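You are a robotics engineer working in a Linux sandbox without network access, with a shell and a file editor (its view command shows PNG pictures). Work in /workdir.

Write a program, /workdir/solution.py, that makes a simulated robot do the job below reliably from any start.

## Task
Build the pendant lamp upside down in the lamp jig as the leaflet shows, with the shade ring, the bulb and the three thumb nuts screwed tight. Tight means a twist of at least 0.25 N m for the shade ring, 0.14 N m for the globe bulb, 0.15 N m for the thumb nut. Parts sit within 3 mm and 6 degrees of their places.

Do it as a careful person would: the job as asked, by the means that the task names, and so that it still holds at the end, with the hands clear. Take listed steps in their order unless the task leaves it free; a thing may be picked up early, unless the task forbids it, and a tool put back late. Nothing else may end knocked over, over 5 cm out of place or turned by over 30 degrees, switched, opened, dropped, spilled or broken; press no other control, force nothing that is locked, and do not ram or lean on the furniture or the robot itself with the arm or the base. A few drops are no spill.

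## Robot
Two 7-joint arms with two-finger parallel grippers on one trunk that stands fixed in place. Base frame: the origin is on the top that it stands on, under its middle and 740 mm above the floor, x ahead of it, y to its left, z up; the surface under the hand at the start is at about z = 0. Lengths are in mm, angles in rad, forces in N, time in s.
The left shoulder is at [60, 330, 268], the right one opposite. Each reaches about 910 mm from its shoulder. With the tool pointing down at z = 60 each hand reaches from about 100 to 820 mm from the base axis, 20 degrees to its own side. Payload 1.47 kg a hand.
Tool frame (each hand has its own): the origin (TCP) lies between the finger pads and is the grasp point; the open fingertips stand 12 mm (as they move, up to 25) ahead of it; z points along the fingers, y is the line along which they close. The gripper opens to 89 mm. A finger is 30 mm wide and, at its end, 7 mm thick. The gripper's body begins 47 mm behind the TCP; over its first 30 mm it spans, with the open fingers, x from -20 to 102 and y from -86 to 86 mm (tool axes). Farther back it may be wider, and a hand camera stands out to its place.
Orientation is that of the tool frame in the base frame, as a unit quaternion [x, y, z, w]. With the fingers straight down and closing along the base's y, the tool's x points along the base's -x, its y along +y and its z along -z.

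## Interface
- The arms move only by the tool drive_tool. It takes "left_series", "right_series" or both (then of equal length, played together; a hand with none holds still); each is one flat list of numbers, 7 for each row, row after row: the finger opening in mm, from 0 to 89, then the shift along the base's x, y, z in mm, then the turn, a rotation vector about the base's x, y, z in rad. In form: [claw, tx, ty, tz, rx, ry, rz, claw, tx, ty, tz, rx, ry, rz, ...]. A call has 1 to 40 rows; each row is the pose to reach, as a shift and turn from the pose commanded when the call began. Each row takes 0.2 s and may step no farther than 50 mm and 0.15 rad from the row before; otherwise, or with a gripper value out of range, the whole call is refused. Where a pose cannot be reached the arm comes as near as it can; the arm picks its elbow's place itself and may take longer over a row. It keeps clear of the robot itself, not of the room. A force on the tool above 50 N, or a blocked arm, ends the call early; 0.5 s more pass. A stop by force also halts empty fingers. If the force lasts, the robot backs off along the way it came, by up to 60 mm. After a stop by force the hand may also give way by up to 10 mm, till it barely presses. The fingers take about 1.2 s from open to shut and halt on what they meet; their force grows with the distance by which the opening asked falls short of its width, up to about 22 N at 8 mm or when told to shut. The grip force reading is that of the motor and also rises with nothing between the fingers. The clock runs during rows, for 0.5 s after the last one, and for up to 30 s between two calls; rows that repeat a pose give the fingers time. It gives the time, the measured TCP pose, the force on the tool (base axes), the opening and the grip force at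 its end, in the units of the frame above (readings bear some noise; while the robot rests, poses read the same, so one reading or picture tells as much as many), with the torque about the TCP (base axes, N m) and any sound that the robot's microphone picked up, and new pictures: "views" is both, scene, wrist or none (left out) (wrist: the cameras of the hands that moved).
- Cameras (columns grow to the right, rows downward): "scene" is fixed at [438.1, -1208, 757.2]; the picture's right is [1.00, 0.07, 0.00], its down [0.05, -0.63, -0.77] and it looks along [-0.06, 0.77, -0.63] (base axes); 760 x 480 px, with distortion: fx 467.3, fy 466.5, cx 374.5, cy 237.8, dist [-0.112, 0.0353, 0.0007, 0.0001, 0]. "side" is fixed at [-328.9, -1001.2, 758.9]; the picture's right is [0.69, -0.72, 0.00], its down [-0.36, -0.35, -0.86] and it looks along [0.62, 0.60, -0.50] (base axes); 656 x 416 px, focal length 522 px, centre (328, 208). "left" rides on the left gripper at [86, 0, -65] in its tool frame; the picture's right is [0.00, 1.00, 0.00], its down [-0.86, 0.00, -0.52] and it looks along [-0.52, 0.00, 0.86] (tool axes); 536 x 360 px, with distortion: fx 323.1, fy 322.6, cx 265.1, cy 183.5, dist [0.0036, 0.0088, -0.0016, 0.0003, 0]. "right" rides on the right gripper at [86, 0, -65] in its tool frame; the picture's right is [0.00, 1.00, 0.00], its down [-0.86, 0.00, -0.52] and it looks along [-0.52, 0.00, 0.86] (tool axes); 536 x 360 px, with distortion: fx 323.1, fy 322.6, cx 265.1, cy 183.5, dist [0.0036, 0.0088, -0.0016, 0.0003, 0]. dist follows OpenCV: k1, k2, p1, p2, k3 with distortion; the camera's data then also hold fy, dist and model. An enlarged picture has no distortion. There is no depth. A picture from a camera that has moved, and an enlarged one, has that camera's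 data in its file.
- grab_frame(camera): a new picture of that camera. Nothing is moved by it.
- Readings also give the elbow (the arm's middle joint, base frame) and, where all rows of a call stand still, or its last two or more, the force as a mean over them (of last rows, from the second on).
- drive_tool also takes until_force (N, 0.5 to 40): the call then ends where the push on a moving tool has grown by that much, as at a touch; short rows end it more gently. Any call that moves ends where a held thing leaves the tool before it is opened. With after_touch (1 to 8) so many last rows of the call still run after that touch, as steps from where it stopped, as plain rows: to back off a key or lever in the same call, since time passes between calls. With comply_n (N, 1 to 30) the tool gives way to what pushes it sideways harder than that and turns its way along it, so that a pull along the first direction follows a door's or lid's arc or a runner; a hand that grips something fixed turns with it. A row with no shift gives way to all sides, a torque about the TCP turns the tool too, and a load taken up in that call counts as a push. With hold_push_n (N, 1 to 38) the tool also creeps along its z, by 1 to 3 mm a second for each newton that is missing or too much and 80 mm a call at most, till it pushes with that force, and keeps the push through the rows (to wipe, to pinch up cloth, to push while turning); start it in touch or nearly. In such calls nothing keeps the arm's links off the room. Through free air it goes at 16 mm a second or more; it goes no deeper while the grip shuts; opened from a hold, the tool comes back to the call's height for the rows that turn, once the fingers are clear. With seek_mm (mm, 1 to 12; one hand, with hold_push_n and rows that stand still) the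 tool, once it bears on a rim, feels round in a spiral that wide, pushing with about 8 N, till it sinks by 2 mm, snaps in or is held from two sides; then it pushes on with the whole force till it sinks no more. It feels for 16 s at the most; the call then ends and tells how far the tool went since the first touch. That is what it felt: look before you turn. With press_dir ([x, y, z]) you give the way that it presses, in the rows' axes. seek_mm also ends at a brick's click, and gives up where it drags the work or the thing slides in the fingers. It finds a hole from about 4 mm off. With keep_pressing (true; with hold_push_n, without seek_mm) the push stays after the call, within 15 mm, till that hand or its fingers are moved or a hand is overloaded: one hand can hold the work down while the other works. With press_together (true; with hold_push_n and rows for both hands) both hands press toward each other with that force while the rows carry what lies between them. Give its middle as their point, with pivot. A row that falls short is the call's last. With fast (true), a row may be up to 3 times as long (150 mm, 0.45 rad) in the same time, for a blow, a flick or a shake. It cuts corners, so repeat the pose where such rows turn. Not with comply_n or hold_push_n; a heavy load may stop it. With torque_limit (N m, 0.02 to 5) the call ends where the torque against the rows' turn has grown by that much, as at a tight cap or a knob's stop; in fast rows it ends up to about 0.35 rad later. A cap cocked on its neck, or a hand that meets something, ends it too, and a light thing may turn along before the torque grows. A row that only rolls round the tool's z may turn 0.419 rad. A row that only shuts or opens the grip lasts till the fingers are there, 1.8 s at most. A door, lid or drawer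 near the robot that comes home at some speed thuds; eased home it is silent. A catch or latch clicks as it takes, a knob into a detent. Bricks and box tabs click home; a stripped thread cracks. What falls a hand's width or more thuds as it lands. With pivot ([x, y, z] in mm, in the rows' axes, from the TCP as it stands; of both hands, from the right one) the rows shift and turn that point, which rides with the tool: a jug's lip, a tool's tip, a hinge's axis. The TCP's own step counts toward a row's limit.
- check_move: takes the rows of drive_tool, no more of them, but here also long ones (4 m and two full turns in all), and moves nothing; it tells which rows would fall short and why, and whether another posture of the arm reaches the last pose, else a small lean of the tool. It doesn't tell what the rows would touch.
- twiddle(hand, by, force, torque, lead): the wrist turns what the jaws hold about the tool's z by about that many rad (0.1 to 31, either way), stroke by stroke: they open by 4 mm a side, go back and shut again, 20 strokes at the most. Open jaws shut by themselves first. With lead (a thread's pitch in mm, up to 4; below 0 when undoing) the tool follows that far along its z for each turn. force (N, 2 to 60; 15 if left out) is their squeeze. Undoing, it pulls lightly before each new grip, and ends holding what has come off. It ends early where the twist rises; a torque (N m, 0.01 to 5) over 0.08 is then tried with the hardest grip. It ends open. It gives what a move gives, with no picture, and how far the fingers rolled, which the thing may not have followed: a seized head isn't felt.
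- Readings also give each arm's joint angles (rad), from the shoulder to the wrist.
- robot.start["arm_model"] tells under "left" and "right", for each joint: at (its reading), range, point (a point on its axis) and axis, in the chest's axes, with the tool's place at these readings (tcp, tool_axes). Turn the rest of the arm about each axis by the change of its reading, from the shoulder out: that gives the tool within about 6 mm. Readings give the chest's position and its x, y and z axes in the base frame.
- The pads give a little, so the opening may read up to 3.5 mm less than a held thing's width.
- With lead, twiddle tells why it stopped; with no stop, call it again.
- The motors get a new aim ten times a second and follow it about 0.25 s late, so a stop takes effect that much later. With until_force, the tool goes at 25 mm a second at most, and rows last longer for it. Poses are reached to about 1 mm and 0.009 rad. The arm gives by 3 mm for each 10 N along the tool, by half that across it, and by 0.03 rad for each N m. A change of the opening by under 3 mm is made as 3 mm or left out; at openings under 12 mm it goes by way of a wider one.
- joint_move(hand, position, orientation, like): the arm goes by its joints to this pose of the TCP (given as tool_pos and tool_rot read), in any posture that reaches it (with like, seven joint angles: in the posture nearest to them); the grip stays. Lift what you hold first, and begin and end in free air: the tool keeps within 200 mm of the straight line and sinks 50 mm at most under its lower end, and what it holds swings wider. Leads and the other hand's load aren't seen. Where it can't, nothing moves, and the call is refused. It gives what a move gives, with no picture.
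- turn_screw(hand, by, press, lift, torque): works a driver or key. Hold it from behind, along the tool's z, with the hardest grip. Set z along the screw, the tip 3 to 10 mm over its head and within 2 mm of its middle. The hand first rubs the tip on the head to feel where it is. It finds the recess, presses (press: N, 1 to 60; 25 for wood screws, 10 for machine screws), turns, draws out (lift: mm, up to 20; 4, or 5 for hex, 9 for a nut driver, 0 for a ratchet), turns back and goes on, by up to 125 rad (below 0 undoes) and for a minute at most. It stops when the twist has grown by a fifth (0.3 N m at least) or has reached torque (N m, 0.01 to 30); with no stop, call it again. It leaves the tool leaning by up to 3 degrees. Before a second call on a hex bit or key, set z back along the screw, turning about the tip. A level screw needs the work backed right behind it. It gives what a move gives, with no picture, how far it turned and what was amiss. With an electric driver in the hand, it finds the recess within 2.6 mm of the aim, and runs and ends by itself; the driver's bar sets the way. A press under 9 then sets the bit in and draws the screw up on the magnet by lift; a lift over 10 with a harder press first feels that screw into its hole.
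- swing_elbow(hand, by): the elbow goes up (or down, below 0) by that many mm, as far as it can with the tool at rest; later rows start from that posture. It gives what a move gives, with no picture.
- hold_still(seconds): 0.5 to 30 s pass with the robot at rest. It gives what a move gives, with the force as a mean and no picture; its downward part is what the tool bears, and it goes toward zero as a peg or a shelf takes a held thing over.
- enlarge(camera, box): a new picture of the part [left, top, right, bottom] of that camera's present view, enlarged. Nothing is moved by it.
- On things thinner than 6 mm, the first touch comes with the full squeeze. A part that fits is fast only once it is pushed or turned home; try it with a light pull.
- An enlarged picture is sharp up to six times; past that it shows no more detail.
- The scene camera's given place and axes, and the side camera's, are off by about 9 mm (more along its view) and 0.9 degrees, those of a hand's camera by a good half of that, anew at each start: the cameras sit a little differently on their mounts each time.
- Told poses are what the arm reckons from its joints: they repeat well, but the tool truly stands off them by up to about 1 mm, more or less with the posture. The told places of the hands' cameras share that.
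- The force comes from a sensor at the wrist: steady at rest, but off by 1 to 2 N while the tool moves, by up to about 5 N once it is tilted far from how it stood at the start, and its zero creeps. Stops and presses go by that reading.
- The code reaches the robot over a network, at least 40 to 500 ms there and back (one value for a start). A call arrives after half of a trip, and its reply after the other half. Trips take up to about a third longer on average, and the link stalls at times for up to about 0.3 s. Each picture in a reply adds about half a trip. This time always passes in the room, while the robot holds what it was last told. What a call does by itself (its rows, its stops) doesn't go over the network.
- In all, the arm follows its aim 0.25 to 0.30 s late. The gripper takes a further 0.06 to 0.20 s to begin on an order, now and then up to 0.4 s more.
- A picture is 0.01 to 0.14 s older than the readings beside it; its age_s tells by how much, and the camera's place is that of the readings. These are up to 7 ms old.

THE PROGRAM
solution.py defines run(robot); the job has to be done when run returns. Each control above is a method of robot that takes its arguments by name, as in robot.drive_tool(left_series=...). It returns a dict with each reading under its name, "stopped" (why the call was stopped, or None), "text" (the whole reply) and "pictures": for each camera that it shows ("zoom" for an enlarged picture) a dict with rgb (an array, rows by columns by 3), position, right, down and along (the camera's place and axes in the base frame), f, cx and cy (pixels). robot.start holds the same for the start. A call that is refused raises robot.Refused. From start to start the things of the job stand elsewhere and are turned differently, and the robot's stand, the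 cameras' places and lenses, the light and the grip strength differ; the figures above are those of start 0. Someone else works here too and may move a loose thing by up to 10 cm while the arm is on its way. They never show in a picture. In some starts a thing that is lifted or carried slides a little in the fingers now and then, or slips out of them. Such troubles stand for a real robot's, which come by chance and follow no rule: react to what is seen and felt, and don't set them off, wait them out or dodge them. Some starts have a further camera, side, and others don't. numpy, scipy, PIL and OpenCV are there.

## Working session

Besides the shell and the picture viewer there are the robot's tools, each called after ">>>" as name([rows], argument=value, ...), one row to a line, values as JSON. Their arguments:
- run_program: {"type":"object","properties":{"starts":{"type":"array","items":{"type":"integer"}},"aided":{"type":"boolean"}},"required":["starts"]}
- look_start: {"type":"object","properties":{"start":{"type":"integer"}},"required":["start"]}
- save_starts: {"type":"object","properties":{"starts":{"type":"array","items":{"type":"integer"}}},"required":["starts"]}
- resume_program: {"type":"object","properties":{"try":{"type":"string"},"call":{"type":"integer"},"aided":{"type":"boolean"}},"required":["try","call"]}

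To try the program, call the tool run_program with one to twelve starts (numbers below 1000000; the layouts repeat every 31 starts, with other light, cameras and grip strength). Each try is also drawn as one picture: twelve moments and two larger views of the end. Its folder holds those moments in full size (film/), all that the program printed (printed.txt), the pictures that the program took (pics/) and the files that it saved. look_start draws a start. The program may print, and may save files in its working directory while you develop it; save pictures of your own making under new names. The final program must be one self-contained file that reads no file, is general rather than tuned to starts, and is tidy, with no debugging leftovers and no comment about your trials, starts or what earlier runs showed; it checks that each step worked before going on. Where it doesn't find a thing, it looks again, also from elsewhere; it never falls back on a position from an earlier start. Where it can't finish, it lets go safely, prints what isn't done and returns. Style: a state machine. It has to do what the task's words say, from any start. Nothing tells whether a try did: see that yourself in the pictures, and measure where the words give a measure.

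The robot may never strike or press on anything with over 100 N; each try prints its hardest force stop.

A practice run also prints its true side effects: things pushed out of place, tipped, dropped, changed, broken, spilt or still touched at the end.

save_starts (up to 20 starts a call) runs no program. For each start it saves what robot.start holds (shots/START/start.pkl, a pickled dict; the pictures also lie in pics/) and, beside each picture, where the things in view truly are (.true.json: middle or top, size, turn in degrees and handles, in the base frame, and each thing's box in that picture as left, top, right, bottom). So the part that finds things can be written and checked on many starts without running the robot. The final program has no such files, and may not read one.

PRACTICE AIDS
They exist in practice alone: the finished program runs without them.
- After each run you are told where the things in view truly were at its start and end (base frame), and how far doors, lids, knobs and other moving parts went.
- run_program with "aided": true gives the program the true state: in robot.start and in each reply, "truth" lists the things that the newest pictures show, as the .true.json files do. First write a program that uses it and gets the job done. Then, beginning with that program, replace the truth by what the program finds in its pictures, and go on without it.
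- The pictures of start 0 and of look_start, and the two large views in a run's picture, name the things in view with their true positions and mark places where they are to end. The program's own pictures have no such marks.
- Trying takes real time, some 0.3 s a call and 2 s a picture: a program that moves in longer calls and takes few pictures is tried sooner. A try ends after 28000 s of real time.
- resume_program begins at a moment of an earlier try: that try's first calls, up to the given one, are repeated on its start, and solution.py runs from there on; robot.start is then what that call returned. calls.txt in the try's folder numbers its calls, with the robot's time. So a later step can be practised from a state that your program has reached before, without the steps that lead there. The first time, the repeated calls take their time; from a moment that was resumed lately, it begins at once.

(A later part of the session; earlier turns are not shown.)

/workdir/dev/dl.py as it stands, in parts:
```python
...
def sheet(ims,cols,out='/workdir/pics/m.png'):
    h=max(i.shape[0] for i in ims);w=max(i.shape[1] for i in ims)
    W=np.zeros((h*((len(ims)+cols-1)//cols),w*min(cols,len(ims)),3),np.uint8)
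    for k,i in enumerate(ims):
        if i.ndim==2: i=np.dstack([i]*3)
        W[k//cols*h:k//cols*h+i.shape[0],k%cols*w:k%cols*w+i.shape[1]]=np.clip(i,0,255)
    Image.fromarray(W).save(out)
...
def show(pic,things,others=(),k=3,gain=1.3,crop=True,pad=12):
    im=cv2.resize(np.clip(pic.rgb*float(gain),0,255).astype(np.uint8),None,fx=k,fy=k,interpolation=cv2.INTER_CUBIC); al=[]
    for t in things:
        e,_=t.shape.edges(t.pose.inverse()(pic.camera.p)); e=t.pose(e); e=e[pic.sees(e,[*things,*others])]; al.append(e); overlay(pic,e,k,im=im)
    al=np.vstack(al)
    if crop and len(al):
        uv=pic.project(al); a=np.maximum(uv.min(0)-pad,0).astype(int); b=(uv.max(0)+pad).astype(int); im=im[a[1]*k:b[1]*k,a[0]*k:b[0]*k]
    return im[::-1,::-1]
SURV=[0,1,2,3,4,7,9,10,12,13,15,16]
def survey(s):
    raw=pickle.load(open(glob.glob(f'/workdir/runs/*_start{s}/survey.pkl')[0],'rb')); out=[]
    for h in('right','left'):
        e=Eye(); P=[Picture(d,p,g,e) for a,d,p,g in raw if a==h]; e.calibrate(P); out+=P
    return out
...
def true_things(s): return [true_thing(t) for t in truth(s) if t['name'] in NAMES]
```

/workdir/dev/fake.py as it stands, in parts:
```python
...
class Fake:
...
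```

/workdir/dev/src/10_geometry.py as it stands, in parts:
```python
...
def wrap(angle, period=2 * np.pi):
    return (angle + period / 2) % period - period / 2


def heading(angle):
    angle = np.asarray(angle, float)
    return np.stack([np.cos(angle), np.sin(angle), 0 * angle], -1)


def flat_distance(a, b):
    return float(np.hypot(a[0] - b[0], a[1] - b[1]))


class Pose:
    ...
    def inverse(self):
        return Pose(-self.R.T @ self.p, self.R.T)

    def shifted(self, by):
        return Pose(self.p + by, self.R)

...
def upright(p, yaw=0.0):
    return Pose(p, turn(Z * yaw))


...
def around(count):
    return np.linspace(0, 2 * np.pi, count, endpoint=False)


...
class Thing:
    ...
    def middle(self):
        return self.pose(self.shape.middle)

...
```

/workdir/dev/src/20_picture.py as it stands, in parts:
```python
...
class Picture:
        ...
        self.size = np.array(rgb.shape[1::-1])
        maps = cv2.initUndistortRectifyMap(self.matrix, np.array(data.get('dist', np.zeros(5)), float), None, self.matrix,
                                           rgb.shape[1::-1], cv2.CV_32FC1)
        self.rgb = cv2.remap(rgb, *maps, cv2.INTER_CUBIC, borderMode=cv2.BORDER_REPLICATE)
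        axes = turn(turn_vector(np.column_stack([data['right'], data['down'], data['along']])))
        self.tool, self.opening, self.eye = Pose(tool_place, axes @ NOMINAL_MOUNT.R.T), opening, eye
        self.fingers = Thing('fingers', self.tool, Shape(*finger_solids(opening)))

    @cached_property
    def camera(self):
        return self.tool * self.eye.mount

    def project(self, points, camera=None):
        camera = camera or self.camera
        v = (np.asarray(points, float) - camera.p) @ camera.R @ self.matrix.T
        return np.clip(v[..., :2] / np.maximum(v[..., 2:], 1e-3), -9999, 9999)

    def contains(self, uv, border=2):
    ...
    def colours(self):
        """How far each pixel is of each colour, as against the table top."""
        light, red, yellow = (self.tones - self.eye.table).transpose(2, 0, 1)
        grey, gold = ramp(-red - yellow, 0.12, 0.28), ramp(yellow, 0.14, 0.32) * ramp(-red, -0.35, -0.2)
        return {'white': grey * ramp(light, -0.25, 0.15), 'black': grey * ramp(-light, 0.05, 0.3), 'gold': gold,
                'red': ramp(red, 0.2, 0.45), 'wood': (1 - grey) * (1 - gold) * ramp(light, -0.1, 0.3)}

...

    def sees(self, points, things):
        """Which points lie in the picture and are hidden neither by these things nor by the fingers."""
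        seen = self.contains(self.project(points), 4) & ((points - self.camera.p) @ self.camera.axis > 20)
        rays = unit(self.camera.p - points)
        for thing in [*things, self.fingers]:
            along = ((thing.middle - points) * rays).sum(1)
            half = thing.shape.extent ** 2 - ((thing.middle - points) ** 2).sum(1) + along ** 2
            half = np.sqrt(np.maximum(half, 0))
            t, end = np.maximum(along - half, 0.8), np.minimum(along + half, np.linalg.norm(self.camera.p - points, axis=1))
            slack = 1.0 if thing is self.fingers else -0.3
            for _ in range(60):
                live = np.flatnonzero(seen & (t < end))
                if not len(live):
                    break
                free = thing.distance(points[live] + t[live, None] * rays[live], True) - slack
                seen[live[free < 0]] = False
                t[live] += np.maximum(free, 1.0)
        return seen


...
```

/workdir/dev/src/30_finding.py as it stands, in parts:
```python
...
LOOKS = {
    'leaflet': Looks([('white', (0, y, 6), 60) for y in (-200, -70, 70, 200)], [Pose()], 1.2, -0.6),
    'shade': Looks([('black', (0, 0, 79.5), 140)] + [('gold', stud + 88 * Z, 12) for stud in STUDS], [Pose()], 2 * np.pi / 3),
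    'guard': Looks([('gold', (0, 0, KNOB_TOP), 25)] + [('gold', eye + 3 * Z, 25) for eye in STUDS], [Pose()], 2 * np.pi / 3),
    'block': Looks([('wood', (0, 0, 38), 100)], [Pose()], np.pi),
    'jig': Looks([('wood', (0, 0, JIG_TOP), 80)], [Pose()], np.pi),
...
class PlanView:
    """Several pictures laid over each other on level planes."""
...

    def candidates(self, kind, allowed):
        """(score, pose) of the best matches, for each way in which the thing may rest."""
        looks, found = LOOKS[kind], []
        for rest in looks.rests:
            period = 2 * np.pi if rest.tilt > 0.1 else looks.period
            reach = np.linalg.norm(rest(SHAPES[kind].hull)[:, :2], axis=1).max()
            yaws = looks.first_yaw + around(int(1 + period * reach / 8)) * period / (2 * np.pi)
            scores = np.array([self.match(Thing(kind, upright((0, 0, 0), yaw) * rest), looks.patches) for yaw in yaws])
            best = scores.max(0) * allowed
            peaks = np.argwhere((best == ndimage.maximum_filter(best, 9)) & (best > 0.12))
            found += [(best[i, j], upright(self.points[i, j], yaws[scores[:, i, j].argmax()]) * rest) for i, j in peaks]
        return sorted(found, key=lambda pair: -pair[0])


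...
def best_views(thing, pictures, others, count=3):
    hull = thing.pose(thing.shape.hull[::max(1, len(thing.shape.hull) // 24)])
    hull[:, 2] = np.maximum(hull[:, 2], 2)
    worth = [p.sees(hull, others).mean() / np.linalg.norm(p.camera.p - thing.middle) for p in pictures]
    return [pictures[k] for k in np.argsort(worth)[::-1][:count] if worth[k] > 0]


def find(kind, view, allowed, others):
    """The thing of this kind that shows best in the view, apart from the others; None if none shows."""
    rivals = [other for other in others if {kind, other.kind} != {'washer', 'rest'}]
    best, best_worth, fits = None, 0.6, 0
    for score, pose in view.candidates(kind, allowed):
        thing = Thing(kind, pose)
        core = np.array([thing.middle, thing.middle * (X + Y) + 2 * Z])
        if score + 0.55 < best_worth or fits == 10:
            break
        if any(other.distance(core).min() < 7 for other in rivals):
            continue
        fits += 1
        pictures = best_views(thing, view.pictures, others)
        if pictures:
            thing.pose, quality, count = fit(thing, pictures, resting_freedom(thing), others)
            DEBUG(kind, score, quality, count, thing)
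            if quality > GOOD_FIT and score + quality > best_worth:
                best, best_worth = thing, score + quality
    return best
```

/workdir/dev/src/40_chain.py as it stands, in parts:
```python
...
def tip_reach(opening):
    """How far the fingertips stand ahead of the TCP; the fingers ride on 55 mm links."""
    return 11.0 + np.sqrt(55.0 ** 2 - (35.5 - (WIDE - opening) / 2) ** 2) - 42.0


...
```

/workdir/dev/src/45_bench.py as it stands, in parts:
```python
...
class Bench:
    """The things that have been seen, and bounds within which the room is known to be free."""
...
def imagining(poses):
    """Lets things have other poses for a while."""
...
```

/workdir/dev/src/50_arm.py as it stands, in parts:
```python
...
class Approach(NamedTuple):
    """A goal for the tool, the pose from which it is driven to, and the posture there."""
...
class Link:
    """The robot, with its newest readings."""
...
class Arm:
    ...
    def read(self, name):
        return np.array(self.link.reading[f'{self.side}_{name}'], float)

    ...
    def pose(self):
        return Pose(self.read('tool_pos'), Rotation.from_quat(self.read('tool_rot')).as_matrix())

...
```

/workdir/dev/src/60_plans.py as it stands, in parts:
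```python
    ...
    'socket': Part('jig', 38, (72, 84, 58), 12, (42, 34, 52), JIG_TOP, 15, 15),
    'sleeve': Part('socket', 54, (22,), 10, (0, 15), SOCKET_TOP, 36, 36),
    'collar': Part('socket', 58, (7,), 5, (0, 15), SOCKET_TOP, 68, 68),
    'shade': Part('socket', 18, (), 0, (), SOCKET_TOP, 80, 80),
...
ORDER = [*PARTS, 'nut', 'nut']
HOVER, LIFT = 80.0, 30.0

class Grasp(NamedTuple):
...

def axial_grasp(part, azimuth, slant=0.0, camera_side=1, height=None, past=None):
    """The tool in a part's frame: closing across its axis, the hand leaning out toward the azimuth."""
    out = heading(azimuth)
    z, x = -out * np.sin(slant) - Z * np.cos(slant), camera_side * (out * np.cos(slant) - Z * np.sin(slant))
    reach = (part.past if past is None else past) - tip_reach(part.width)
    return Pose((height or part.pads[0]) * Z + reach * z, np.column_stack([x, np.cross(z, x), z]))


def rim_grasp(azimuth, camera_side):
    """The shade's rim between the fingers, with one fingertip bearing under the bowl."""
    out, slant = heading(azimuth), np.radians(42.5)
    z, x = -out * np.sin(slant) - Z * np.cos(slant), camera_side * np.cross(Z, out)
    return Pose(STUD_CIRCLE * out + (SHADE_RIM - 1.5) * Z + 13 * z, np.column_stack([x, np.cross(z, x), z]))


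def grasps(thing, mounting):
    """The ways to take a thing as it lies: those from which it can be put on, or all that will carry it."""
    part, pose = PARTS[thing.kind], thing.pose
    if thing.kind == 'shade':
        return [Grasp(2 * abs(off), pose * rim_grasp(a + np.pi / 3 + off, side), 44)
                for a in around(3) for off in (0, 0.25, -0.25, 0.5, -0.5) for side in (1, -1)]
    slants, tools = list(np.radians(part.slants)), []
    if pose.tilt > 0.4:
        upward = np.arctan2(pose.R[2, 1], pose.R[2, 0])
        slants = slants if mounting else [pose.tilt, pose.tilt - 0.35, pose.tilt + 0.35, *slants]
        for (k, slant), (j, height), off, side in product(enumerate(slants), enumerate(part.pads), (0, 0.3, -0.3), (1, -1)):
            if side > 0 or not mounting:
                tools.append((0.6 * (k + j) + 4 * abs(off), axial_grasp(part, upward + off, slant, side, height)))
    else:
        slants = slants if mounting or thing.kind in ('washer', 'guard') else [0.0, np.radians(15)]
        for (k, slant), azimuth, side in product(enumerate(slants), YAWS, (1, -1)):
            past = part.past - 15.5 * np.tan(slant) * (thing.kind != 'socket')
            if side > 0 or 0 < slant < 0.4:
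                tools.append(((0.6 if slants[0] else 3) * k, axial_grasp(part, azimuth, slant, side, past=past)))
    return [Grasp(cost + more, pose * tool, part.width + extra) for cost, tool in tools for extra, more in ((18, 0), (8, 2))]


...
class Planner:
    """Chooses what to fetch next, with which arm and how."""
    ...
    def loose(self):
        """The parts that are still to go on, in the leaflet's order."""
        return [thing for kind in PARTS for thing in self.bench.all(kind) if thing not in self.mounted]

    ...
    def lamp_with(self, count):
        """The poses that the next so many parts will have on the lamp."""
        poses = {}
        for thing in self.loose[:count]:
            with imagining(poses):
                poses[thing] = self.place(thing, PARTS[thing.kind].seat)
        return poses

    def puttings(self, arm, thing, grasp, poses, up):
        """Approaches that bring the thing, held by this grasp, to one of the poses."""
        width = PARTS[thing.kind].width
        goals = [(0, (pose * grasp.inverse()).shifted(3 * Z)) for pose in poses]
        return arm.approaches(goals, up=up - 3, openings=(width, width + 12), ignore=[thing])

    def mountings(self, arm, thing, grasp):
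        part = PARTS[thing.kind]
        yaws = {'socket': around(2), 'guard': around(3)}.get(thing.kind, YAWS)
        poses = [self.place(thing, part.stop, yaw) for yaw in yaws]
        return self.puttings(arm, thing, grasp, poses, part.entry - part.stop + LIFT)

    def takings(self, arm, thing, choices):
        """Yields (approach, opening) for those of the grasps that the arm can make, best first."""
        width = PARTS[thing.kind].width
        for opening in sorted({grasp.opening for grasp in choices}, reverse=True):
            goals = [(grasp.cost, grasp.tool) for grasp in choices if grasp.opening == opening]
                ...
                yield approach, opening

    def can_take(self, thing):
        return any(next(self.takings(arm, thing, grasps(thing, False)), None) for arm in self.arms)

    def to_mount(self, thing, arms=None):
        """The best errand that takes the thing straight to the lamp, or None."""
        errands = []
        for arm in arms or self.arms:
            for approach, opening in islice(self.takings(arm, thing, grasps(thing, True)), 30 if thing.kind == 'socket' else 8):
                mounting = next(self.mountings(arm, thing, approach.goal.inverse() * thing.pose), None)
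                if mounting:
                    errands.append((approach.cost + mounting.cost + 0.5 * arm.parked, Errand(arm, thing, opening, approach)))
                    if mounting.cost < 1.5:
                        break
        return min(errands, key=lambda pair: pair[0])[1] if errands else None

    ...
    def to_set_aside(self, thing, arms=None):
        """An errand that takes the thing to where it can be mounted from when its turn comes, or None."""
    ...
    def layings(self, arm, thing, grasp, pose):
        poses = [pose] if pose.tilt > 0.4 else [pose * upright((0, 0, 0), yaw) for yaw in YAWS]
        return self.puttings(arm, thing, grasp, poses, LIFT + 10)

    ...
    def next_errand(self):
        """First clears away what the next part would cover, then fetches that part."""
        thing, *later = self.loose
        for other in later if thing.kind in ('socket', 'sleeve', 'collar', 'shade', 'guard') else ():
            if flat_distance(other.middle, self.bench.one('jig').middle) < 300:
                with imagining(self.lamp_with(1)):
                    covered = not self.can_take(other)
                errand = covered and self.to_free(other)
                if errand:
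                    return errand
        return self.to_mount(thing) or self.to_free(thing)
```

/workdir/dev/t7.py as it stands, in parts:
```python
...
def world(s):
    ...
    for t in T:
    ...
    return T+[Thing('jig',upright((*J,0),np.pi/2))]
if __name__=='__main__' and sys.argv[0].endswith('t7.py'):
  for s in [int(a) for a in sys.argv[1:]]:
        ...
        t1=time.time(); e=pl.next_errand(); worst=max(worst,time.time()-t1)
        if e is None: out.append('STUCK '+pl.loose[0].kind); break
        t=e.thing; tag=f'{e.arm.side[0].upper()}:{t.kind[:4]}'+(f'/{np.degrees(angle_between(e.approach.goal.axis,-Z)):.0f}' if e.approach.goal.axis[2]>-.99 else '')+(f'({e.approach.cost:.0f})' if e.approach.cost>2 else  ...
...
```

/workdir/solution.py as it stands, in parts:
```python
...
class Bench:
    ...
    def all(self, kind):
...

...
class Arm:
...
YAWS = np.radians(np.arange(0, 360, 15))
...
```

View /workdir/pics/m.png

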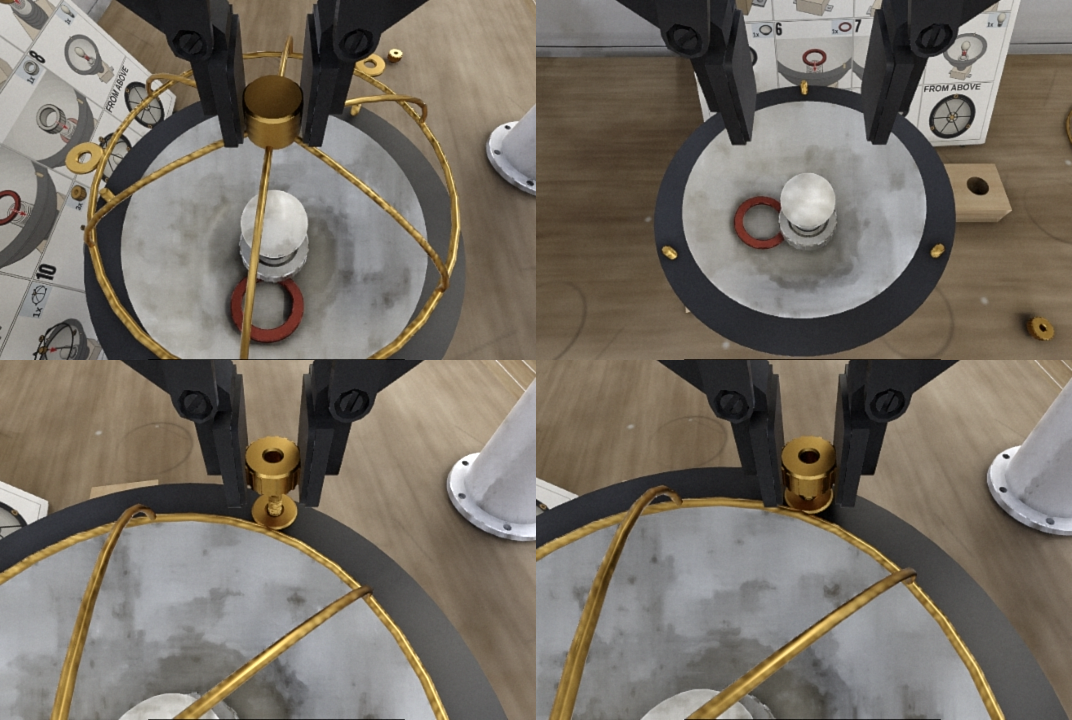

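```bash
cd /workdir
python3 - <<'E'
import re
p='/workdir/dev/src/60_plans.py'; s=open(p).read()
old=s[s.index("def axial_grasp"):s.index("def rim_grasp")]
new='''def axial_grasp(part, azimuth, slant=0.0, camera_side=1, height=None):
    """The tool in a part's frame: closing across its axis, the hand leaning out toward the azimuth.
    A low part is held near the pads' lower corners, so that they stay off the table."""
    out = heading(azimuth)
    z, lower = -out * np.sin(slant) - Z * np.cos(slant), out * np.cos(slant) - Z * np.sin(slant)
    aside = 8.0 if slant and part.pads[0] < 30 else 0.0
    past = (part.past - (15.5 - aside) * np.sin(slant)) / np.cos(slant) if aside else part.past
    place = (height or part.pads[0]) * Z + (past - tip_reach(part.width)) * z - aside * lower
    return Pose(place, np.column_stack([camera_side * lower, np.cross(z, camera_side * lower), z]))


'''
s=s.replace(old,new)
old=s[s.index("        slants = slants if mounting or thing.kind in ('washer', 'guard')"):s.index("    return [Grasp(cost + more")]
new='''        slants = slants if mounting or thing.kind in ('washer', 'guard') else np.radians([0, 15, 30])
        for (k, slant), azimuth, side in product(enumerate(slants), YAWS, (1, -1)):
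            if side > 0 or slant and thing.kind != 'socket':
                tools.append(((0.6 if slants[0] else 2) * k, axial_grasp(part, azimuth, slant, side)))
'''
s=s.replace(old,new)
s=s.replace("(22,), 10, (0, 15)","(22,), 10, (0, 15, 30)").replace("(7,), 5, (0, 15)","(7,), 5, (0, 15, 30)")
open(p,'w').write(s)
E
(python3 dev/t7.py $(seq 0 2 30) > /tmp/a.txt 2>&1 &  python3 dev/t7.py $(seq 1 2 30) > /tmp/b.txt 2>&1; wait); sort -n /tmp/a.txt /tmp/b.txt | sed 's/[LR]:nut //g; s/[LR]:nut$//' | cut -c1-300
```

```text
0 30s/5 L:bulb>310,-342 L:wash>360,109 L:sock/42 L:slee[2] L:coll/15(3) L:nut>500,69 L:shad/43 L:wash[3] L:ring L:bulb/52(3) R:guar STUCK nut
1 18s/3 R:sock/42 R:slee[2] R:coll R:wash>260,72 R:nut>200,-48 R:shad/43 R:wash[3] L:ring/15(3)>180,-148 L:ring R:bulb>583,-488 R:bulb/52 R:guar R:nut[3] R:nut[3] L:nut/15(3)>280,-323 L:nut[3]
2 19s/2 L:sock/42 L:slee[2] L:coll L:wash>380,119 L:shad/43 L:wash[3] L:ring/30(4)>500,79 L:ring R:bulb>390,-390 R:bulb/58 R:guar R:nut[3] R:nut/15(4)>340,-411 R:nut[3] R:nut/30(4)>200,-50 R:nut[4]
3 20s/2 R:sock/42 R:slee[2] R:coll R:ring(3)>480,77 R:bulb(4)>390,-412 L:nut(3)>280,-323 L:nut>180,-123 L:shad/43 L:wash(3)[3] L:ring R:bulb/58 R:guar L:nut[3] R:nut[3] L:nut[3]
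4 30s/4 R:nut>240,128 R:bulb>350,79 R:sock/42 L:slee/15(2)[2] R:coll/30(5) L:wash>300,468 L:ring>500,508 L:shad/42 L:wash[3] L:ring L:bulb/52 L:guar L:nut(2)[3] STUCK nut
5 29s/4 R:sock>220,-496 R:sock/42 R:slee[2] L:coll L:wash>340,124 L:nut>260,44 L:shad/43 L:wash[3] L:ring R:bulb>410,-325 R:bulb/58 R:guar STUCK nut
6 21s/3 L:sock/42 L:slee/15(3)[2] L:coll L:wash>360,122 L:nut>220,-18 L:shad/42 L:wash[3] R:ring/30(6)>320,-398 R:ring(2) L:bulb(3)>330,-349 L:bulb/58 R:guar R:nut[3] L:nut[3] L:nut[3]
7 25s/2 L:sock/42 L:slee[2] L:coll L:wash>300,128 L:ring/15(4)>340,-352 R:bulb>259,-409 R:shad/43 R:wash[3] R:ring R:bulb/58 R:guar L:nut/15(3)>180,-150 L:nut[3] L:nut/15(3)>240,10 L:nut[3] R:nut/30(6)>280,-310 L:nut[3]
8 19s/2 L:sock/42 L:slee(2)[2] L:coll L:wash>280,103 L:nut>280,-317 L:shad/43 L:wash[3] L:ring/15(3)>200,-17 L:ring R:bulb/20(6)>390,-325 R:bulb/58 R:guar L:nut/15(3)>180,-156 L:nut[3] L:nut[3] R:nut[3]
9 24s/3 R:sock/14 R:slee[2] R:coll R:wash>260,71 R:ring/15(2)>180,11 R:shad/43 R:wash[3] R:ring R:bulb/20(3)>259,-12 L:bulb/58 R:guar R:nut/30(5)>180,-147 L:nut[3] L:nut[3] L:nut/15(4)>200,-63 L:nut[3]
10 20s/3 R:sock/20(6)>295,196 R:sock/43(2) R:slee[2] L:coll L:wash>180,60 L:nut>520,60 L:shad/42 L:wash[3] L:ring R:bulb>370,-369 R:bulb/52(3) R:guar R:nut/15(3)>320,-475 R:nut[3] L:nut[3] L:nut/30(6)>280,-324 L:nut[3]
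11 18s/2 L:sock/42 L:slee[2] L:coll L:wash>300,80 L:ring>500,100 L:bulb>279,-277 L:shad/43 L:wash[3] L:ring R:bulb/52(2) R:guar R:nut/15(2)>280,-310 L:nut[3] L:nut[3] L:nut[3]
12 14s/2 R:sock/42 L:slee[2] L:coll L:wash>280,133 L:ring(2)>500,73 L:shad/43 L:wash[3] L:ring R:bulb/58(2) R:guar R:nut[3] R:nut[3] R:nut[3]
13 18s/2 R:sock R:slee[2] L:coll L:wash>260,100 R:ring>320,-420 R:shad/43 R:wash[3] R:ring R:bulb/58(3) R:guar R:nut/30(7)>220,-10 R:nut[3] L:nut[3] L:nut[3]
14 17s/2 L:sock/42 R:slee[2] L:coll L:wash>180,-22 L:ring>400,98 L:shad/43 L:wash[3] L:ring R:bulb/58 R:guar R:nut[3] L:nut[3] R:nut/30(8)>280,-310 L:nut[3]
15 15s/2 R:sock/17(6)>531,-523 R:sock/43 R:slee[2] R:coll R:wash>180,77 R:shad/42 R:wash[3] R:ring R:bulb/58 R:guar R:nut/30(5)>180,-117 L:nut[3] R:nut[3] R:nut[3]
16 22s/3 R:sock/42 R:slee[2] R:coll(3) R:nut>340,112 R:nut>500,-468 R:shad/42 R:wash[3] R:ring(5) R:bulb/20>223,-568 R:bulb/58(2) R:guar R:nut[3] R:nut/30(9)>280,-349 L:nut[3] R:nut[3]
17 19s/3 L:sock/42 L:slee[2] L:coll L:wash>420,87 L:nut/15(3)>200,-13 R:nut>380,-353 R:shad/43 L:wash[3] R:ring R:bulb/58(4) R:guar L:nut[3] L:nut[3] R:nut[3]
18 20s/3 L:sock/42 L:slee/15(3)[2] R:coll R:shad/42 R:wash[3] R:ring/30(4)>200,-62 R:ring R:bulb/58(3) R:guar R:nut/30(4)>200,16 R:nut[3] R:nut/30(5)>180,-144 L:nut[3] L:nut[4]
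19 25s/3 R:nut/15(3)>360,-354 L:sock/17(7)>391,126 L:sock/53 L:slee[2] R:coll R:wash>380,126 R:ring>480,106 R:shad/43 R:wash[3] R:ring L:bulb>310,-345 L:bulb/58(2) R:guar R:nut[3] R:nut/30(4)>180,1 R:nut[3] R:nut(2)[3]
20 23s/3 L:sock/42 R:slee/15(4)[2] R:coll R:wash>380,94 R:bulb>339,-322 L:nut>180,-126 R:nut>400,-346 R:shad/43 R:wash[3] L:ring/30(5)>200,-26 L:ring R:bulb/58 R:guar L:nut[3] R:nut[3] L:nut(4)[3]
21 22s/3 L:sock/42 L:slee[2] L:coll L:wash>380,123 R:bulb/17(5)>570,-465 R:nut>220,-17 R:shad/43 R:wash[3] R:ring R:bulb/52(3) R:guar L:nut/15(3)>180,-150 L:nut[3] R:nut/15(4)>280,-310 L:nut[3] L:nut[3]
22 36s/4 L:ring>300,-328 L:slee>200,-48 L:sock/42 L:slee[2] L:coll/15(2) L:nut>500,72 L:shad/43 L:wash(4)[3] L:ring R:bulb/17(5)>479,-445 R:bulb/58 R:guar R:nut[3] L:nut/30(5)>280,-310 L:nut[3] STUCK nut
23 19s/2 L:sock/42 L:slee[2] L:coll L:wash>300,136 L:ring>500,76 R:bulb/17(4)>339,-301 R:shad/42 R:wash[3] L:ring R:bulb/58 R:guar(2) L:nut[3] L:nut[3] L:nut/15(2)>180,-150 L:nut[3]
24 15s/2 R:sock/42 R:slee[2] L:coll L:nut>280,-310 L:shad/42 L:wash[3] L:ring(3) R:bulb/58 R:guar R:nut/15(5)>380,-346 R:nut[3] R:nut[3] L:nut[3]
25 14s/2 R:sock/17(7)>391,-536 R:sock/53 L:slee[2] L:coll L:wash>360,84 L:shad/42 L:wash[3] L:ring R:bulb/58(5) R:guar R:nut[3] R:nut(2)[3] R:nut[3]
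26 18s/3 L:sock/42 L:slee/15(5)[2] L:coll/15(4) L:ring/15(2)>240,528 R:bulb>239,212 R:nut(2)>360,108 L:shad/42 L:wash(3)[3] L:ring(2) R:bulb/58 L:guar L:nut[3] L:nut[3] L:nut[3]
27 19s/3 L:sock/42 L:slee[2] L:coll L:nut>200,-47 L:nut(3)>280,-307 L:shad/43 L:wash(3)[3] L:ring(4) R:bulb/58 R:guar R:nut(3)[3] R:nut[3] L:nut[3]
28 20s/2 R:sock/42 L:slee[2] L:coll L:wash>240,26 L:ring>500,66 L:nut(3)>180,-114 L:shad/42 L:wash[3] L:ring R:bulb/52 R:guar L:nut/15(3)>180,-30 L:nut[3] L:nut[3] L:nut[3]
29 20s/2 L:sock/42 L:slee/15(3)[2] L:coll/30(4) L:wash>420,123 R:bulb/17>323,143 R:shad/43 R:wash[3] R:ring L:bulb/58(2) R:guar R:nut/30(7)>180,-90 L:nut[3] L:nut[3] L:nut/30(6)>180,-110 L:nut[3]
30 21s/2 R:sock>551,-456 R:sock/43 L:slee[2] R:coll R:wash>180,4 R:bulb/20(6)>570,-405 L:nut/15(6)>280,-316 R:nut>380,-356 R:shad/42 R:wash[3] L:ring/30(4)>180,-156 L:ring R:bulb/52 R:guar L:nut[3] R:nut(2)[3] R:nut[3]
```

```bash
cd /workdir && cat > /tmp/d.py <<'E'
exec(open('/workdir/dev/t7.py').read().replace("sys.argv[0].endswith('t7.py')","True").replace("if e is None: out","if e is None: dbg(pl); out").replace("if __name__","""def dbg(pl):
    for t in pl.loose:
        print(t.kind,t.pose.p.round(),'take',[round(next(pl.takings(a,t,grasps(t,False)),[Approach(99,0,0,0)])[0].cost,1) for a in pl.arms],[round(next(pl.takings(a,t,grasps(t,True)),[Approach(99,0,0,0)])[0].cost,1) for a in pl.arms])
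    t=pl.loose[0]; print('stud',pl.place(t,90).p.round()); g=axial_grasp(PARTS['nut'],0).inverse()
    print([round(next(pl.mountings(a,t,g),Approach(99,0,0,0)).cost,1) for a in pl.arms])
if __name__"""))
E
python3 /tmp/d.py 0 4 & python3 /tmp/d.py 5 22; wait
```

```text
nut [ 342. -132.    0.] take [99, 99] [99, 99]
nut [ 300. -393.    0.] take [np.float64(3.3), np.float64(3.3)] [99, 99]
nut [260.  44.   0.] take [np.float64(0.1), np.float64(0.2)] [np.float64(0.1), np.float64(0.2)]
stud [ 350. -224.  185.]
[np.float64(3.4), np.float64(3.5)]
5 30s/4 R:sock>220,-496 R:sock/42 R:slee[2] L:coll L:wash>340,124 L:nut>260,44 L:shad/43 L:wash[3] L:ring R:bulb>410,-325 R:bulb/58 R:guar STUCK nut
nut [ 345. -131.    0.] take [99, 99] [99, 99]
nut [ 319. -385.    0.] take [np.float64(3.0), np.float64(2.3)] [99, np.float64(2.3)]
nut [500.  69.   0.] take [np.float64(0.1), np.float64(0.5)] [np.float64(0.1), np.float64(0.5)]
stud [377. -25. 185.]
[np.float64(3.4), np.float64(3.4)]
0 32s/4 L:bulb>310,-342 L:wash>360,109 L:sock/42 L:slee[2] L:coll/15(3) L:nut>500,69 L:shad/43 L:wash[3] L:ring L:bulb/52(3) R:guar STUCK nut
nut [343. 279.   0.] take [99, 99] [99, 99]
nut [553.  94.   0.] take [np.float64(1.3), np.float64(0.7)] [np.float64(1.3), np.float64(0.7)]
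stud [328. 347. 185.]
[np.float64(3.3), 99]
4 29s/4 R:nut>240,128 R:bulb>350,79 R:sock/42 L:slee/15(2)[2] R:coll/30(5) L:wash>300,468 L:ring>500,508 L:shad/42 L:wash[3] L:ring L:bulb/52 L:guar L:nut(2)[3] STUCK nut
nut [ 350. -134.    0.] take [99, 99] [99, 99]
stud [351. -36. 185.]
[np.float64(3.4), np.float64(3.4)]
22 33s/4 L:ring>300,-328 L:slee>200,-48 L:sock/42 L:slee[2] L:coll/15(2) L:nut>500,72 L:shad/43 L:wash(4)[3] L:ring R:bulb/17(5)>479,-445 R:bulb/58 R:guar R:nut[3] L:nut/30(5)>280,-310 L:nut[3] STUCK nut
```

```bash
cd /workdir && python3 - <<'E'
p='/workdir/dev/src/60_plans.py'; s=open(p).read()
old=s[s.index("def axial_grasp"):s.index("def rim_grasp")]
new='''def axial_grasp(part, azimuth, slant=0.0, camera_side=1, height=None, aside=0.0):
    """The tool in a part's frame: closing across its axis, the hand leaning out toward the azimuth.
    The axis passes that far aside of the pads' middle; on a low part, their corners stay off the table."""
    out = heading(azimuth)
    z, lower = -out * np.sin(slant) - Z * np.cos(slant), out * np.cos(slant) - Z * np.sin(slant)
    past = (part.past - (15.5 - aside) * np.sin(slant)) / np.cos(slant) if part.pads[0] < 30 else part.past
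    place = (height or part.pads[0]) * Z + (past - tip_reach(part.width)) * z - aside * lower
    return Pose(place, np.column_stack([camera_side * lower, np.cross(z, camera_side * lower), z]))


'''
s=s.replace(old,new)
old=s[s.index("    else:\n        slants = slants if mounting or thing.kind in"):s.index("    return [Grasp(cost + more")]
new='''    elif mounting and slants[0]:
        tools = [(0.6 * k, axial_grasp(part, azimuth, slant)) for (k, slant), azimuth in product(enumerate(slants), YAWS)]
    else:
        square = thing.kind in ('washer', 'guard') or mounting and part.thread
        for (cost, degrees, aside), azimuth, side in product(LEANS[:1] if square else LEANS, YAWS, (1, -1)):
            if cost or side > 0:
                tools.append((cost, axial_grasp(part, azimuth, np.radians(degrees), side, aside=aside)))
'''
s=s.replace(old,new)
s=s.replace("(22,), 10, (0, 15, 30)","(22,), 10, (0,)").replace("(7,), 5, (0, 15, 30)","(7,), 5, (0,)")
s=s.replace("HOVER, LIFT = 80.0, 30.0","HOVER, LIFT = 80.0, 55.0\nLEANS = ((0, 0, 0), (1.5, 0, -6), (2, 15, 8), (2.5, 15, 0), (3.5, 30, 8))      # cost, slant, mm aside")
s=s.replace("return self.puttings(arm, thing, grasp, poses, LIFT + 10)","return self.puttings(arm, thing, grasp, poses, LIFT)")
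old=s[s.index("    def can_take"):s.index("    def to_mount")]
new='''    def effort(self, thing):
        """How awkward it is to pick the thing up at all."""
        takings = [next(self.takings(arm, thing, grasps(thing, False)), None) for arm in self.arms]
        return min([taking[0].cost for taking in takings if taking], default=np.inf)

'''
s=s.replace(old,new)
old=s[s.index("                with imagining(self.lamp_with(1)):"):s.index("                if errand:\n                    return errand\n        return self.to_mount")]
new='''                with imagining(self.lamp_with(1)):
                    afterwards = self.effort(other)
                covered = afterwards > 4 and afterwards > self.effort(other) + 1
                errand = covered and self.to_set_aside(other)
'''
s=s.replace(old,new)
open(p,'w').write(s)
E
(python3 dev/t7.py $(seq 0 2 30) > /tmp/a.txt 2>&1 &  python3 dev/t7.py $(seq 1 2 30) > /tmp/b.txt 2>&1; wait); sort -n /tmp/a.txt /tmp/b.txt | sed 's/\[[23]\]//g; s/ [LR]:\(nut\|slee\|coll\|wash\|ring\|guar\|shad\/4.\)\b\( \|$\)/ /g;s/ [LR]:\(nut\|slee\|coll\|wash\|ring\|guar\|shad\/4.\)\b\( \|$\)/ /g' | cut -c1-300
```

```text
0 42s/7 L:sock/42 L:coll/15(3) L:wash>360,109 L:bulb>179,-194 L:nut/15(6)>220,-11 L:nut>280,-311 L:bulb/52 R:nut(2) 
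1 29s/5 R:sock/42 R:wash>260,72 R:nut>200,-48 L:ring/15(3)>180,-148 R:bulb>583,-488 R:bulb/52 L:nut/15(3)>280,-323 
2 27s/4 L:sock/42 L:wash>380,119 L:ring/30(4)>500,79 R:bulb>390,-390 R:bulb/58 R:nut/15(4)>340,-411 R:nut/30(4)>200,-50 R:nut[4]
3 39s/6 R:sock/42 R:ring/15(3)>480,77 R:bulb(4)>390,-412 L:nut(3)>280,-323 L:nut>180,-123 L:wash(3) R:bulb/58 L:nut
4 45s/9 R:nut(4)>240,128 R:sock/42 L:slee(5) R:coll/30(4) L:wash>300,468 L:ring>360,48 R:nut(2)>260,48 R:bulb/26(3)>403,48 R:bulb/52 L:nut(2) 
5 44s/6 L:sock/42 L:wash>340,124 L:nut/15(5)>200,-56 L:nut>260,44 R:bulb>410,-325 R:bulb/58 L:nut/15(3)>340,-353 R:nut[4] 
6 36s/6 L:sock/42 L:slee/15(3) L:wash>360,122 L:ring>500,82 L:nut>220,-18 L:bulb(3)>330,-349 L:bulb/58 L:nut
7 40s/5 L:sock/42 L:wash>300,128 L:ring/15(3)>340,-352 R:bulb>259,-409 R:nut>360,-452 R:bulb/58 L:nut/15(3)>180,-152 L:nut/15(3)>240,8 
8 30s/5 L:sock/42 L:slee(2) L:wash>280,103 L:nut>280,-317 L:ring/15(3)>200,-17 R:bulb/20(6)>390,-325 R:bulb/58 L:nut/15(3)>180,-156 
9 38s/5 R:sock/14 R:wash>260,71 R:ring/15(2)>180,11 R:nut>360,-349 R:bulb/20(3)>310,-340 L:bulb/52(3) R:nut/15(4)>200,-63 
10 30s/4 R:sock/20(6)>295,196 R:sock/43(2) L:wash>180,60 L:nut>520,60 R:bulb>370,-369 R:bulb/52(3) R:nut/15(3)>320,-475 L:nut/30(5)>280,-324 
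11 30s/5 L:sock/42 L:wash>300,80 L:ring>500,100 L:bulb>279,-277 R:bulb/52(2) R:nut/15(2)>280,-310 
12 24s/4 R:sock/42 L:wash>280,133 L:ring(2)>500,73 R:bulb/58(2) R:nut
13 32s/5 R:sock L:wash>260,100 R:ring>320,-420 R:nut>220,-0 R:bulb/58(3) L:nut
14 29s/5 L:sock/42 L:wash>180,-22 L:ring>400,98 R:nut>540,-462 R:bulb/58 R:nut
15 31s/5 R:sock/17(6)>531,-523 R:sock/43 R:wash>180,77 R:nut>480,77 R:bulb/58 R:nut
16 42s/6 R:sock/42 R:coll(3) R:nut>340,112 R:nut/15(3)>500,-468 R:nut>520,112 R:ring(5) R:bulb/20>223,-568 R:bulb/58(2) R:nut
17 36s/6 L:sock/42 L:wash>420,87 L:nut/15(3)>200,-13 R:nut>380,-353 R:bulb/58(4) R:nut
18 33s/5 L:sock/42 L:slee/15(3) L:nut>180,-142 L:ring/30(4)>200,-42 R:bulb/58(3) R:nut/30(4)>200,16 
19 42s/6 R:nut/15(3)>360,-354 L:sock/17(7)>391,126 L:sock/53 R:wash>380,126 R:ring>480,106 L:bulb>310,-345 L:bulb/58(2) R:nut/30(4)>180,1 R:nut(2)
20 38s/5 L:sock/42 L:slee/30(4) L:wash>380,94 L:ring>180,-146 R:bulb>339,-322 R:nut>200,-46 R:nut>400,-346 R:bulb/58 L:nut(4)
21 34s/6 L:sock/42 L:wash>380,123 R:bulb/17(5)>570,-465 R:nut>220,-17 R:bulb/52(3) L:nut/15(2)>180,-150 R:nut/15(3)>280,-310 
22 49s/7 L:sock/42 L:coll(4) L:ring>300,-328 L:nut>500,72 L:wash(4) R:bulb/17(5)>479,-445 R:bulb/58 L:nut/15(4)>280,-310 STUCK nut
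23 30s/5 L:sock/42 L:wash>300,136 L:ring>500,76 R:bulb/17(4)>339,-301 R:bulb/58 R:guar(2) L:nut/15(2)>180,-150 
24 28s/5 R:sock/42 L:nut(2)>280,-310 L:nut>180,-150 L:ring(3) R:bulb/58 L:nut
25 19s/3 R:sock/17(7)>391,-536 R:sock/53 L:wash>360,84 R:bulb/58(5) R:nut(2) 
26 38s/6 L:sock/42 L:slee/15(5) L:coll/15(4) L:ring/15(2)>240,528 R:bulb>239,212 R:nut(2)>360,108 L:wash(3) L:ring(2) R:bulb/58 L:nut
27 34s/6 L:sock/42 L:nut>200,-47 L:nut/15(3)>280,-307 L:wash(3) L:ring(4) R:bulb/58 R:nut(3) 
28 38s/6 R:sock/42 L:wash>240,26 L:ring>500,66 L:nut(3)>180,-114 R:bulb/52 L:nut/15(3)>180,-30 
29 35s/5 L:sock/42 L:slee/15(3) L:coll/30(4) L:wash>420,123 L:bulb/17>323,143 L:nut>500,63 L:nut>180,-117 L:bulb/58(2) L:nut
30 41s/6 L:nut(3)>280,-316 R:sock>551,-456 R:sock/43 R:wash>180,4 R:bulb/20(6)>570,-405 R:nut>380,-356 L:ring/30(4)>180,-156 R:bulb/52 R:nut(2) 
```

```bash
cd /workdir && cat > /tmp/d2.py <<'E'
exec(open('/workdir/dev/t7.py').read())
s=22
link=Link(Fake(s)); bench=Bench(); L,R=Arm(link,'left',bench),Arm(link,'right',bench); L.other,R.other=R,L
for t in world(s): bench.add(t)
pl=Planner(bench,[L,R])
nut=min(bench.all('nut'),key=lambda t:flat_distance(t.middle,(350,-134)))
for t in bench.things: print(t.kind,t.middle.round(),round(flat_distance(t.middle,nut.middle)))
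print(pl.effort(nut))
for o in [t for t in pl.loose if t is not nut and flat_distance(t.middle,nut.middle)<130]:
    with imagining({o:o.pose.shifted((0,2000,0))}): print('without',o.kind,pl.effort(nut))
with imagining({o:o.pose.shifted((0,2000,0)) for o in pl.loose if o is not nut}): print('alone',pl.effort(nut))
E
python3 /tmp/d2.py; sed -n '/def to_free/,$p' dev/src/60_plans.py
```

```text
socket [ 510. -175.   51.] 166
sleeve [260. -83.  16.] 103
collar [ 176. -192.    6.] 184
shade [385. 288.  47.] 424
washer [380.  43.  17.] 179
guard [ 328. -608.   35.] 475
ring [ 312. -217.    7.] 92
bulb [ 402. -306.   20.] 180
nut [458. -14.   8.] 161
nut [ 194. -301.    8.] 229
nut [ 350. -134.    8.] 0
block [ 485. -310.   19.] 222
rest [380.  43.   8.] 179
leaflet [ 723. -180.   97.] 376
jig [ 405. -130.   22.] 55
inf
without sleeve inf
without ring inf
alone inf
    def to_free(self, thing):
        """An errand that sets the thing aside or, failing that, a neighbour that hems it in."""
        neighbours = [other for other in self.loose if flat_distance(other.middle, thing.middle) < 130]
        neighbours.sort(key=lambda other: flat_distance(other.middle, thing.middle))
        return next(filter(None, (self.to_set_aside(other) for other in neighbours)), None)

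    def next_errand(self):
        """First clears away what the next part would cover, then fetches that part."""
        thing, *later = self.loose
        for other in later if thing.kind in ('socket', 'sleeve', 'collar', 'shade', 'guard') else ():
            if flat_distance(other.middle, self.bench.one('jig').middle) < 300:
                with imagining(self.lamp_with(1)):
                    afterwards = self.effort(other)
                covered = afterwards > 4 and afterwards > self.effort(other) + 1
                errand = covered and self.to_set_aside(other)
                if errand:
                    return errand
        return self.to_mount(thing) or self.to_free(thing)
```

```bash
cd /workdir && python3 - <<'E'
p='/workdir/dev/src/60_plans.py'; s=open(p).read()
s=s.replace("LEANS = ((0, 0, 0), (1.5, 0, -6), (2, 15, 8), (2.5, 15, 0), (3.5, 30, 8))","LEANS = ((0, 0, 0), (1.5, 0, -7), (2, 15, 8), (2.5, 15, -4), (3.5, 30, 8))")
old=s[s.index("                covered = afterwards > 4"):s.index("                if errand:\n                    return errand\n        return self.to_mount")]
new='''                covered = afterwards > 4 and afterwards >= self.effort(other) + 1
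                errand = covered and (self.to_free if afterwards == np.inf else self.to_set_aside)(other)
'''
s=s.replace(old,new)
open(p,'w').write(s)
E
python3 /tmp/d2.py | tail -4; (python3 dev/t7.py 22 4 & python3 dev/t7.py 0 5; wait)
```

```text
5.657661354107865
without sleeve 5.657661354107865
without ring 5.657661354107865
alone 5.657661354107865
0 43s/7 L:sock/42 L:slee[2] L:coll/15(3) L:wash>360,109 L:bulb>179,-194 L:nut/15(5)>220,-11 L:nut>280,-311 L:shad/43 L:wash[3] L:ring L:bulb/52 R:guar R:nut[3] R:nut(2)[3] L:nut[3]
22 46s/6 L:sock/42 L:slee[2] L:coll(4) L:ring>300,-328 L:nut>500,72 L:nut/15(6)>180,-128 L:shad/43 L:wash(4)[3] L:ring R:bulb/17(5)>479,-445 R:bulb/58 R:guar R:nut[3] L:nut/15(4)>280,-310 L:nut[3] L:nut[3]
5 41s/6 L:sock/42 L:slee[2] L:coll L:wash>340,124 L:nut/15(4)>200,-56 L:nut>260,44 L:shad/43 L:wash[3] L:ring R:bulb>410,-325 R:bulb/58 R:guar R:nut[3] L:nut/15(3)>340,-353 R:nut[4] R:nut[3]
4 49s/9 L:sock/42 L:slee/15(2)[2] R:coll/30(4) L:wash>300,468 L:ring>360,48 R:nut>240,128 R:nut/15(4)>260,48 L:shad/42 L:wash[3] L:ring R:bulb/26(3)>403,48 R:bulb/52 L:guar L:nut(2)[3] L:nut[3] L:nut[3]
```

```bash
cd /workdir && python3 - <<'E'
p='/workdir/dev/src/20_picture.py'; s=open(p).read()
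old=s[s.index("    @cached_property\n    def unhidden"):s.index("    def sees")]
new='''    def outline(self, points):
        """1 within the outline of the convex body with these corners."""
        corners = cv2.convexHull(np.round(self.project(points) * 8).astype(np.int32))
        return cv2.fillConvexPoly(np.zeros(self.rgb.shape[:2], np.float32), corners, 1, shift=3)

    @cached_property
    def unhidden(self):
        """1 where the fingers leave the view free."""
        hidden = np.max([self.outline(self.tool(solid.hull)) for solid in self.fingers.shape.solids], 0)
        return cv2.erode(1 - hidden, np.ones((7, 7)))

'''
s=s.replace(old,new); open(p,'w').write(s)
p='/workdir/dev/src/30_finding.py'; s=open(p).read()
s=s.replace('''    def candidates(self, kind, allowed):
        """(score, pose) of the best matches, for each way in which the thing may rest."""
        looks, found = LOOKS[kind], []
        for rest in looks.rests:''','''    def candidates(self, kind, allowed, rests=None):
        """(score, pose) of the best matches, for each way in which the thing may rest."""
        looks, found = LOOKS[kind], []
        for rest in rests or looks.rests:''')
s=s.replace("def find(kind, view, allowed, others):","def find(kind, view, allowed, others, rests=None):").replace("view.candidates(kind, allowed):","view.candidates(kind, allowed, rests):")
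s=s.replace('''def find(kind,''','''def turn_tab(socket, pictures):
    """Turns the socket about its axis to where its tab covers the most black and the least else."""
    body, tab = socket.shape.solids
    poses, scores = [socket.pose * upright((0, 0, 0), yaw) for yaw in around(45) / 2], np.zeros(45)
    for picture in pictures:
        gain = (picture.colours['black'] - 0.5) * picture.unhidden * (1 - picture.outline(socket.pose(body.hull)))
        scores += [(gain * picture.outline(pose(tab.hull))).sum() for pose in poses]
    socket.pose = poses[ndimage.gaussian_filter1d(scores, 1, mode='wrap').argmax()]


def find(kind,''')
open(p,'w').write(s)
E
cat > dev/t8.py <<'E'
exec(open('/workdir/dev/dl.py').read())
ims=[]
for s in SURV:
    P=survey(s); T=true_things(s); tt=[t for t in T if t.kind=='socket'][0]; c=tt.middle
    V=PlanView(P,c-150,c+150); oth=[t for t in T if t is not tt and t.kind!='bulb']
    t=find('socket',V,np.linalg.norm((V.points-c)[...,:2],axis=-1)<90,oth)
    pics=best_views(t,P,oth,8); turn_tab(t,pics)
    print(s,'tilt',round(np.degrees(t.pose.tilt)),'yaw err',round(np.degrees(wrap(t.pose.yaw-tt.pose.yaw,np.pi))),'tab x slope',round(np.degrees(np.arcsin(t.pose.R[2,0]))),len(pics))
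    for p in pics[:3]:
        im=show(p,[t],k=3); ims.append(cv2.resize(im,None,fx=170/max(im.shape),fy=170/max(im.shape)))
sheet(ims,9)
E
python3 dev/t8.py
```

```text
0 tilt 0 yaw err -49 tab x slope 0 8
1 tilt 0 yaw err 46 tab x slope 0 8
2 tilt 0 yaw err 18 tab x slope 0 7
3 tilt 0 yaw err 86 tab x slope 0 8
4 tilt 0 yaw err 18 tab x slope 0 7
7 tilt 0 yaw err 71 tab x slope 0 8
9 tilt 56 yaw err -19 tab x slope -25 7
10 tilt 93 yaw err 0 tab x slope -42 8
12 tilt 0 yaw err 54 tab x slope 0 7
13 tilt 46 yaw err 73 tab x slope 45 7
15 tilt 94 yaw err 1 tab x slope 38 6
16 tilt 0 yaw err -30 tab x slope 0 7
```

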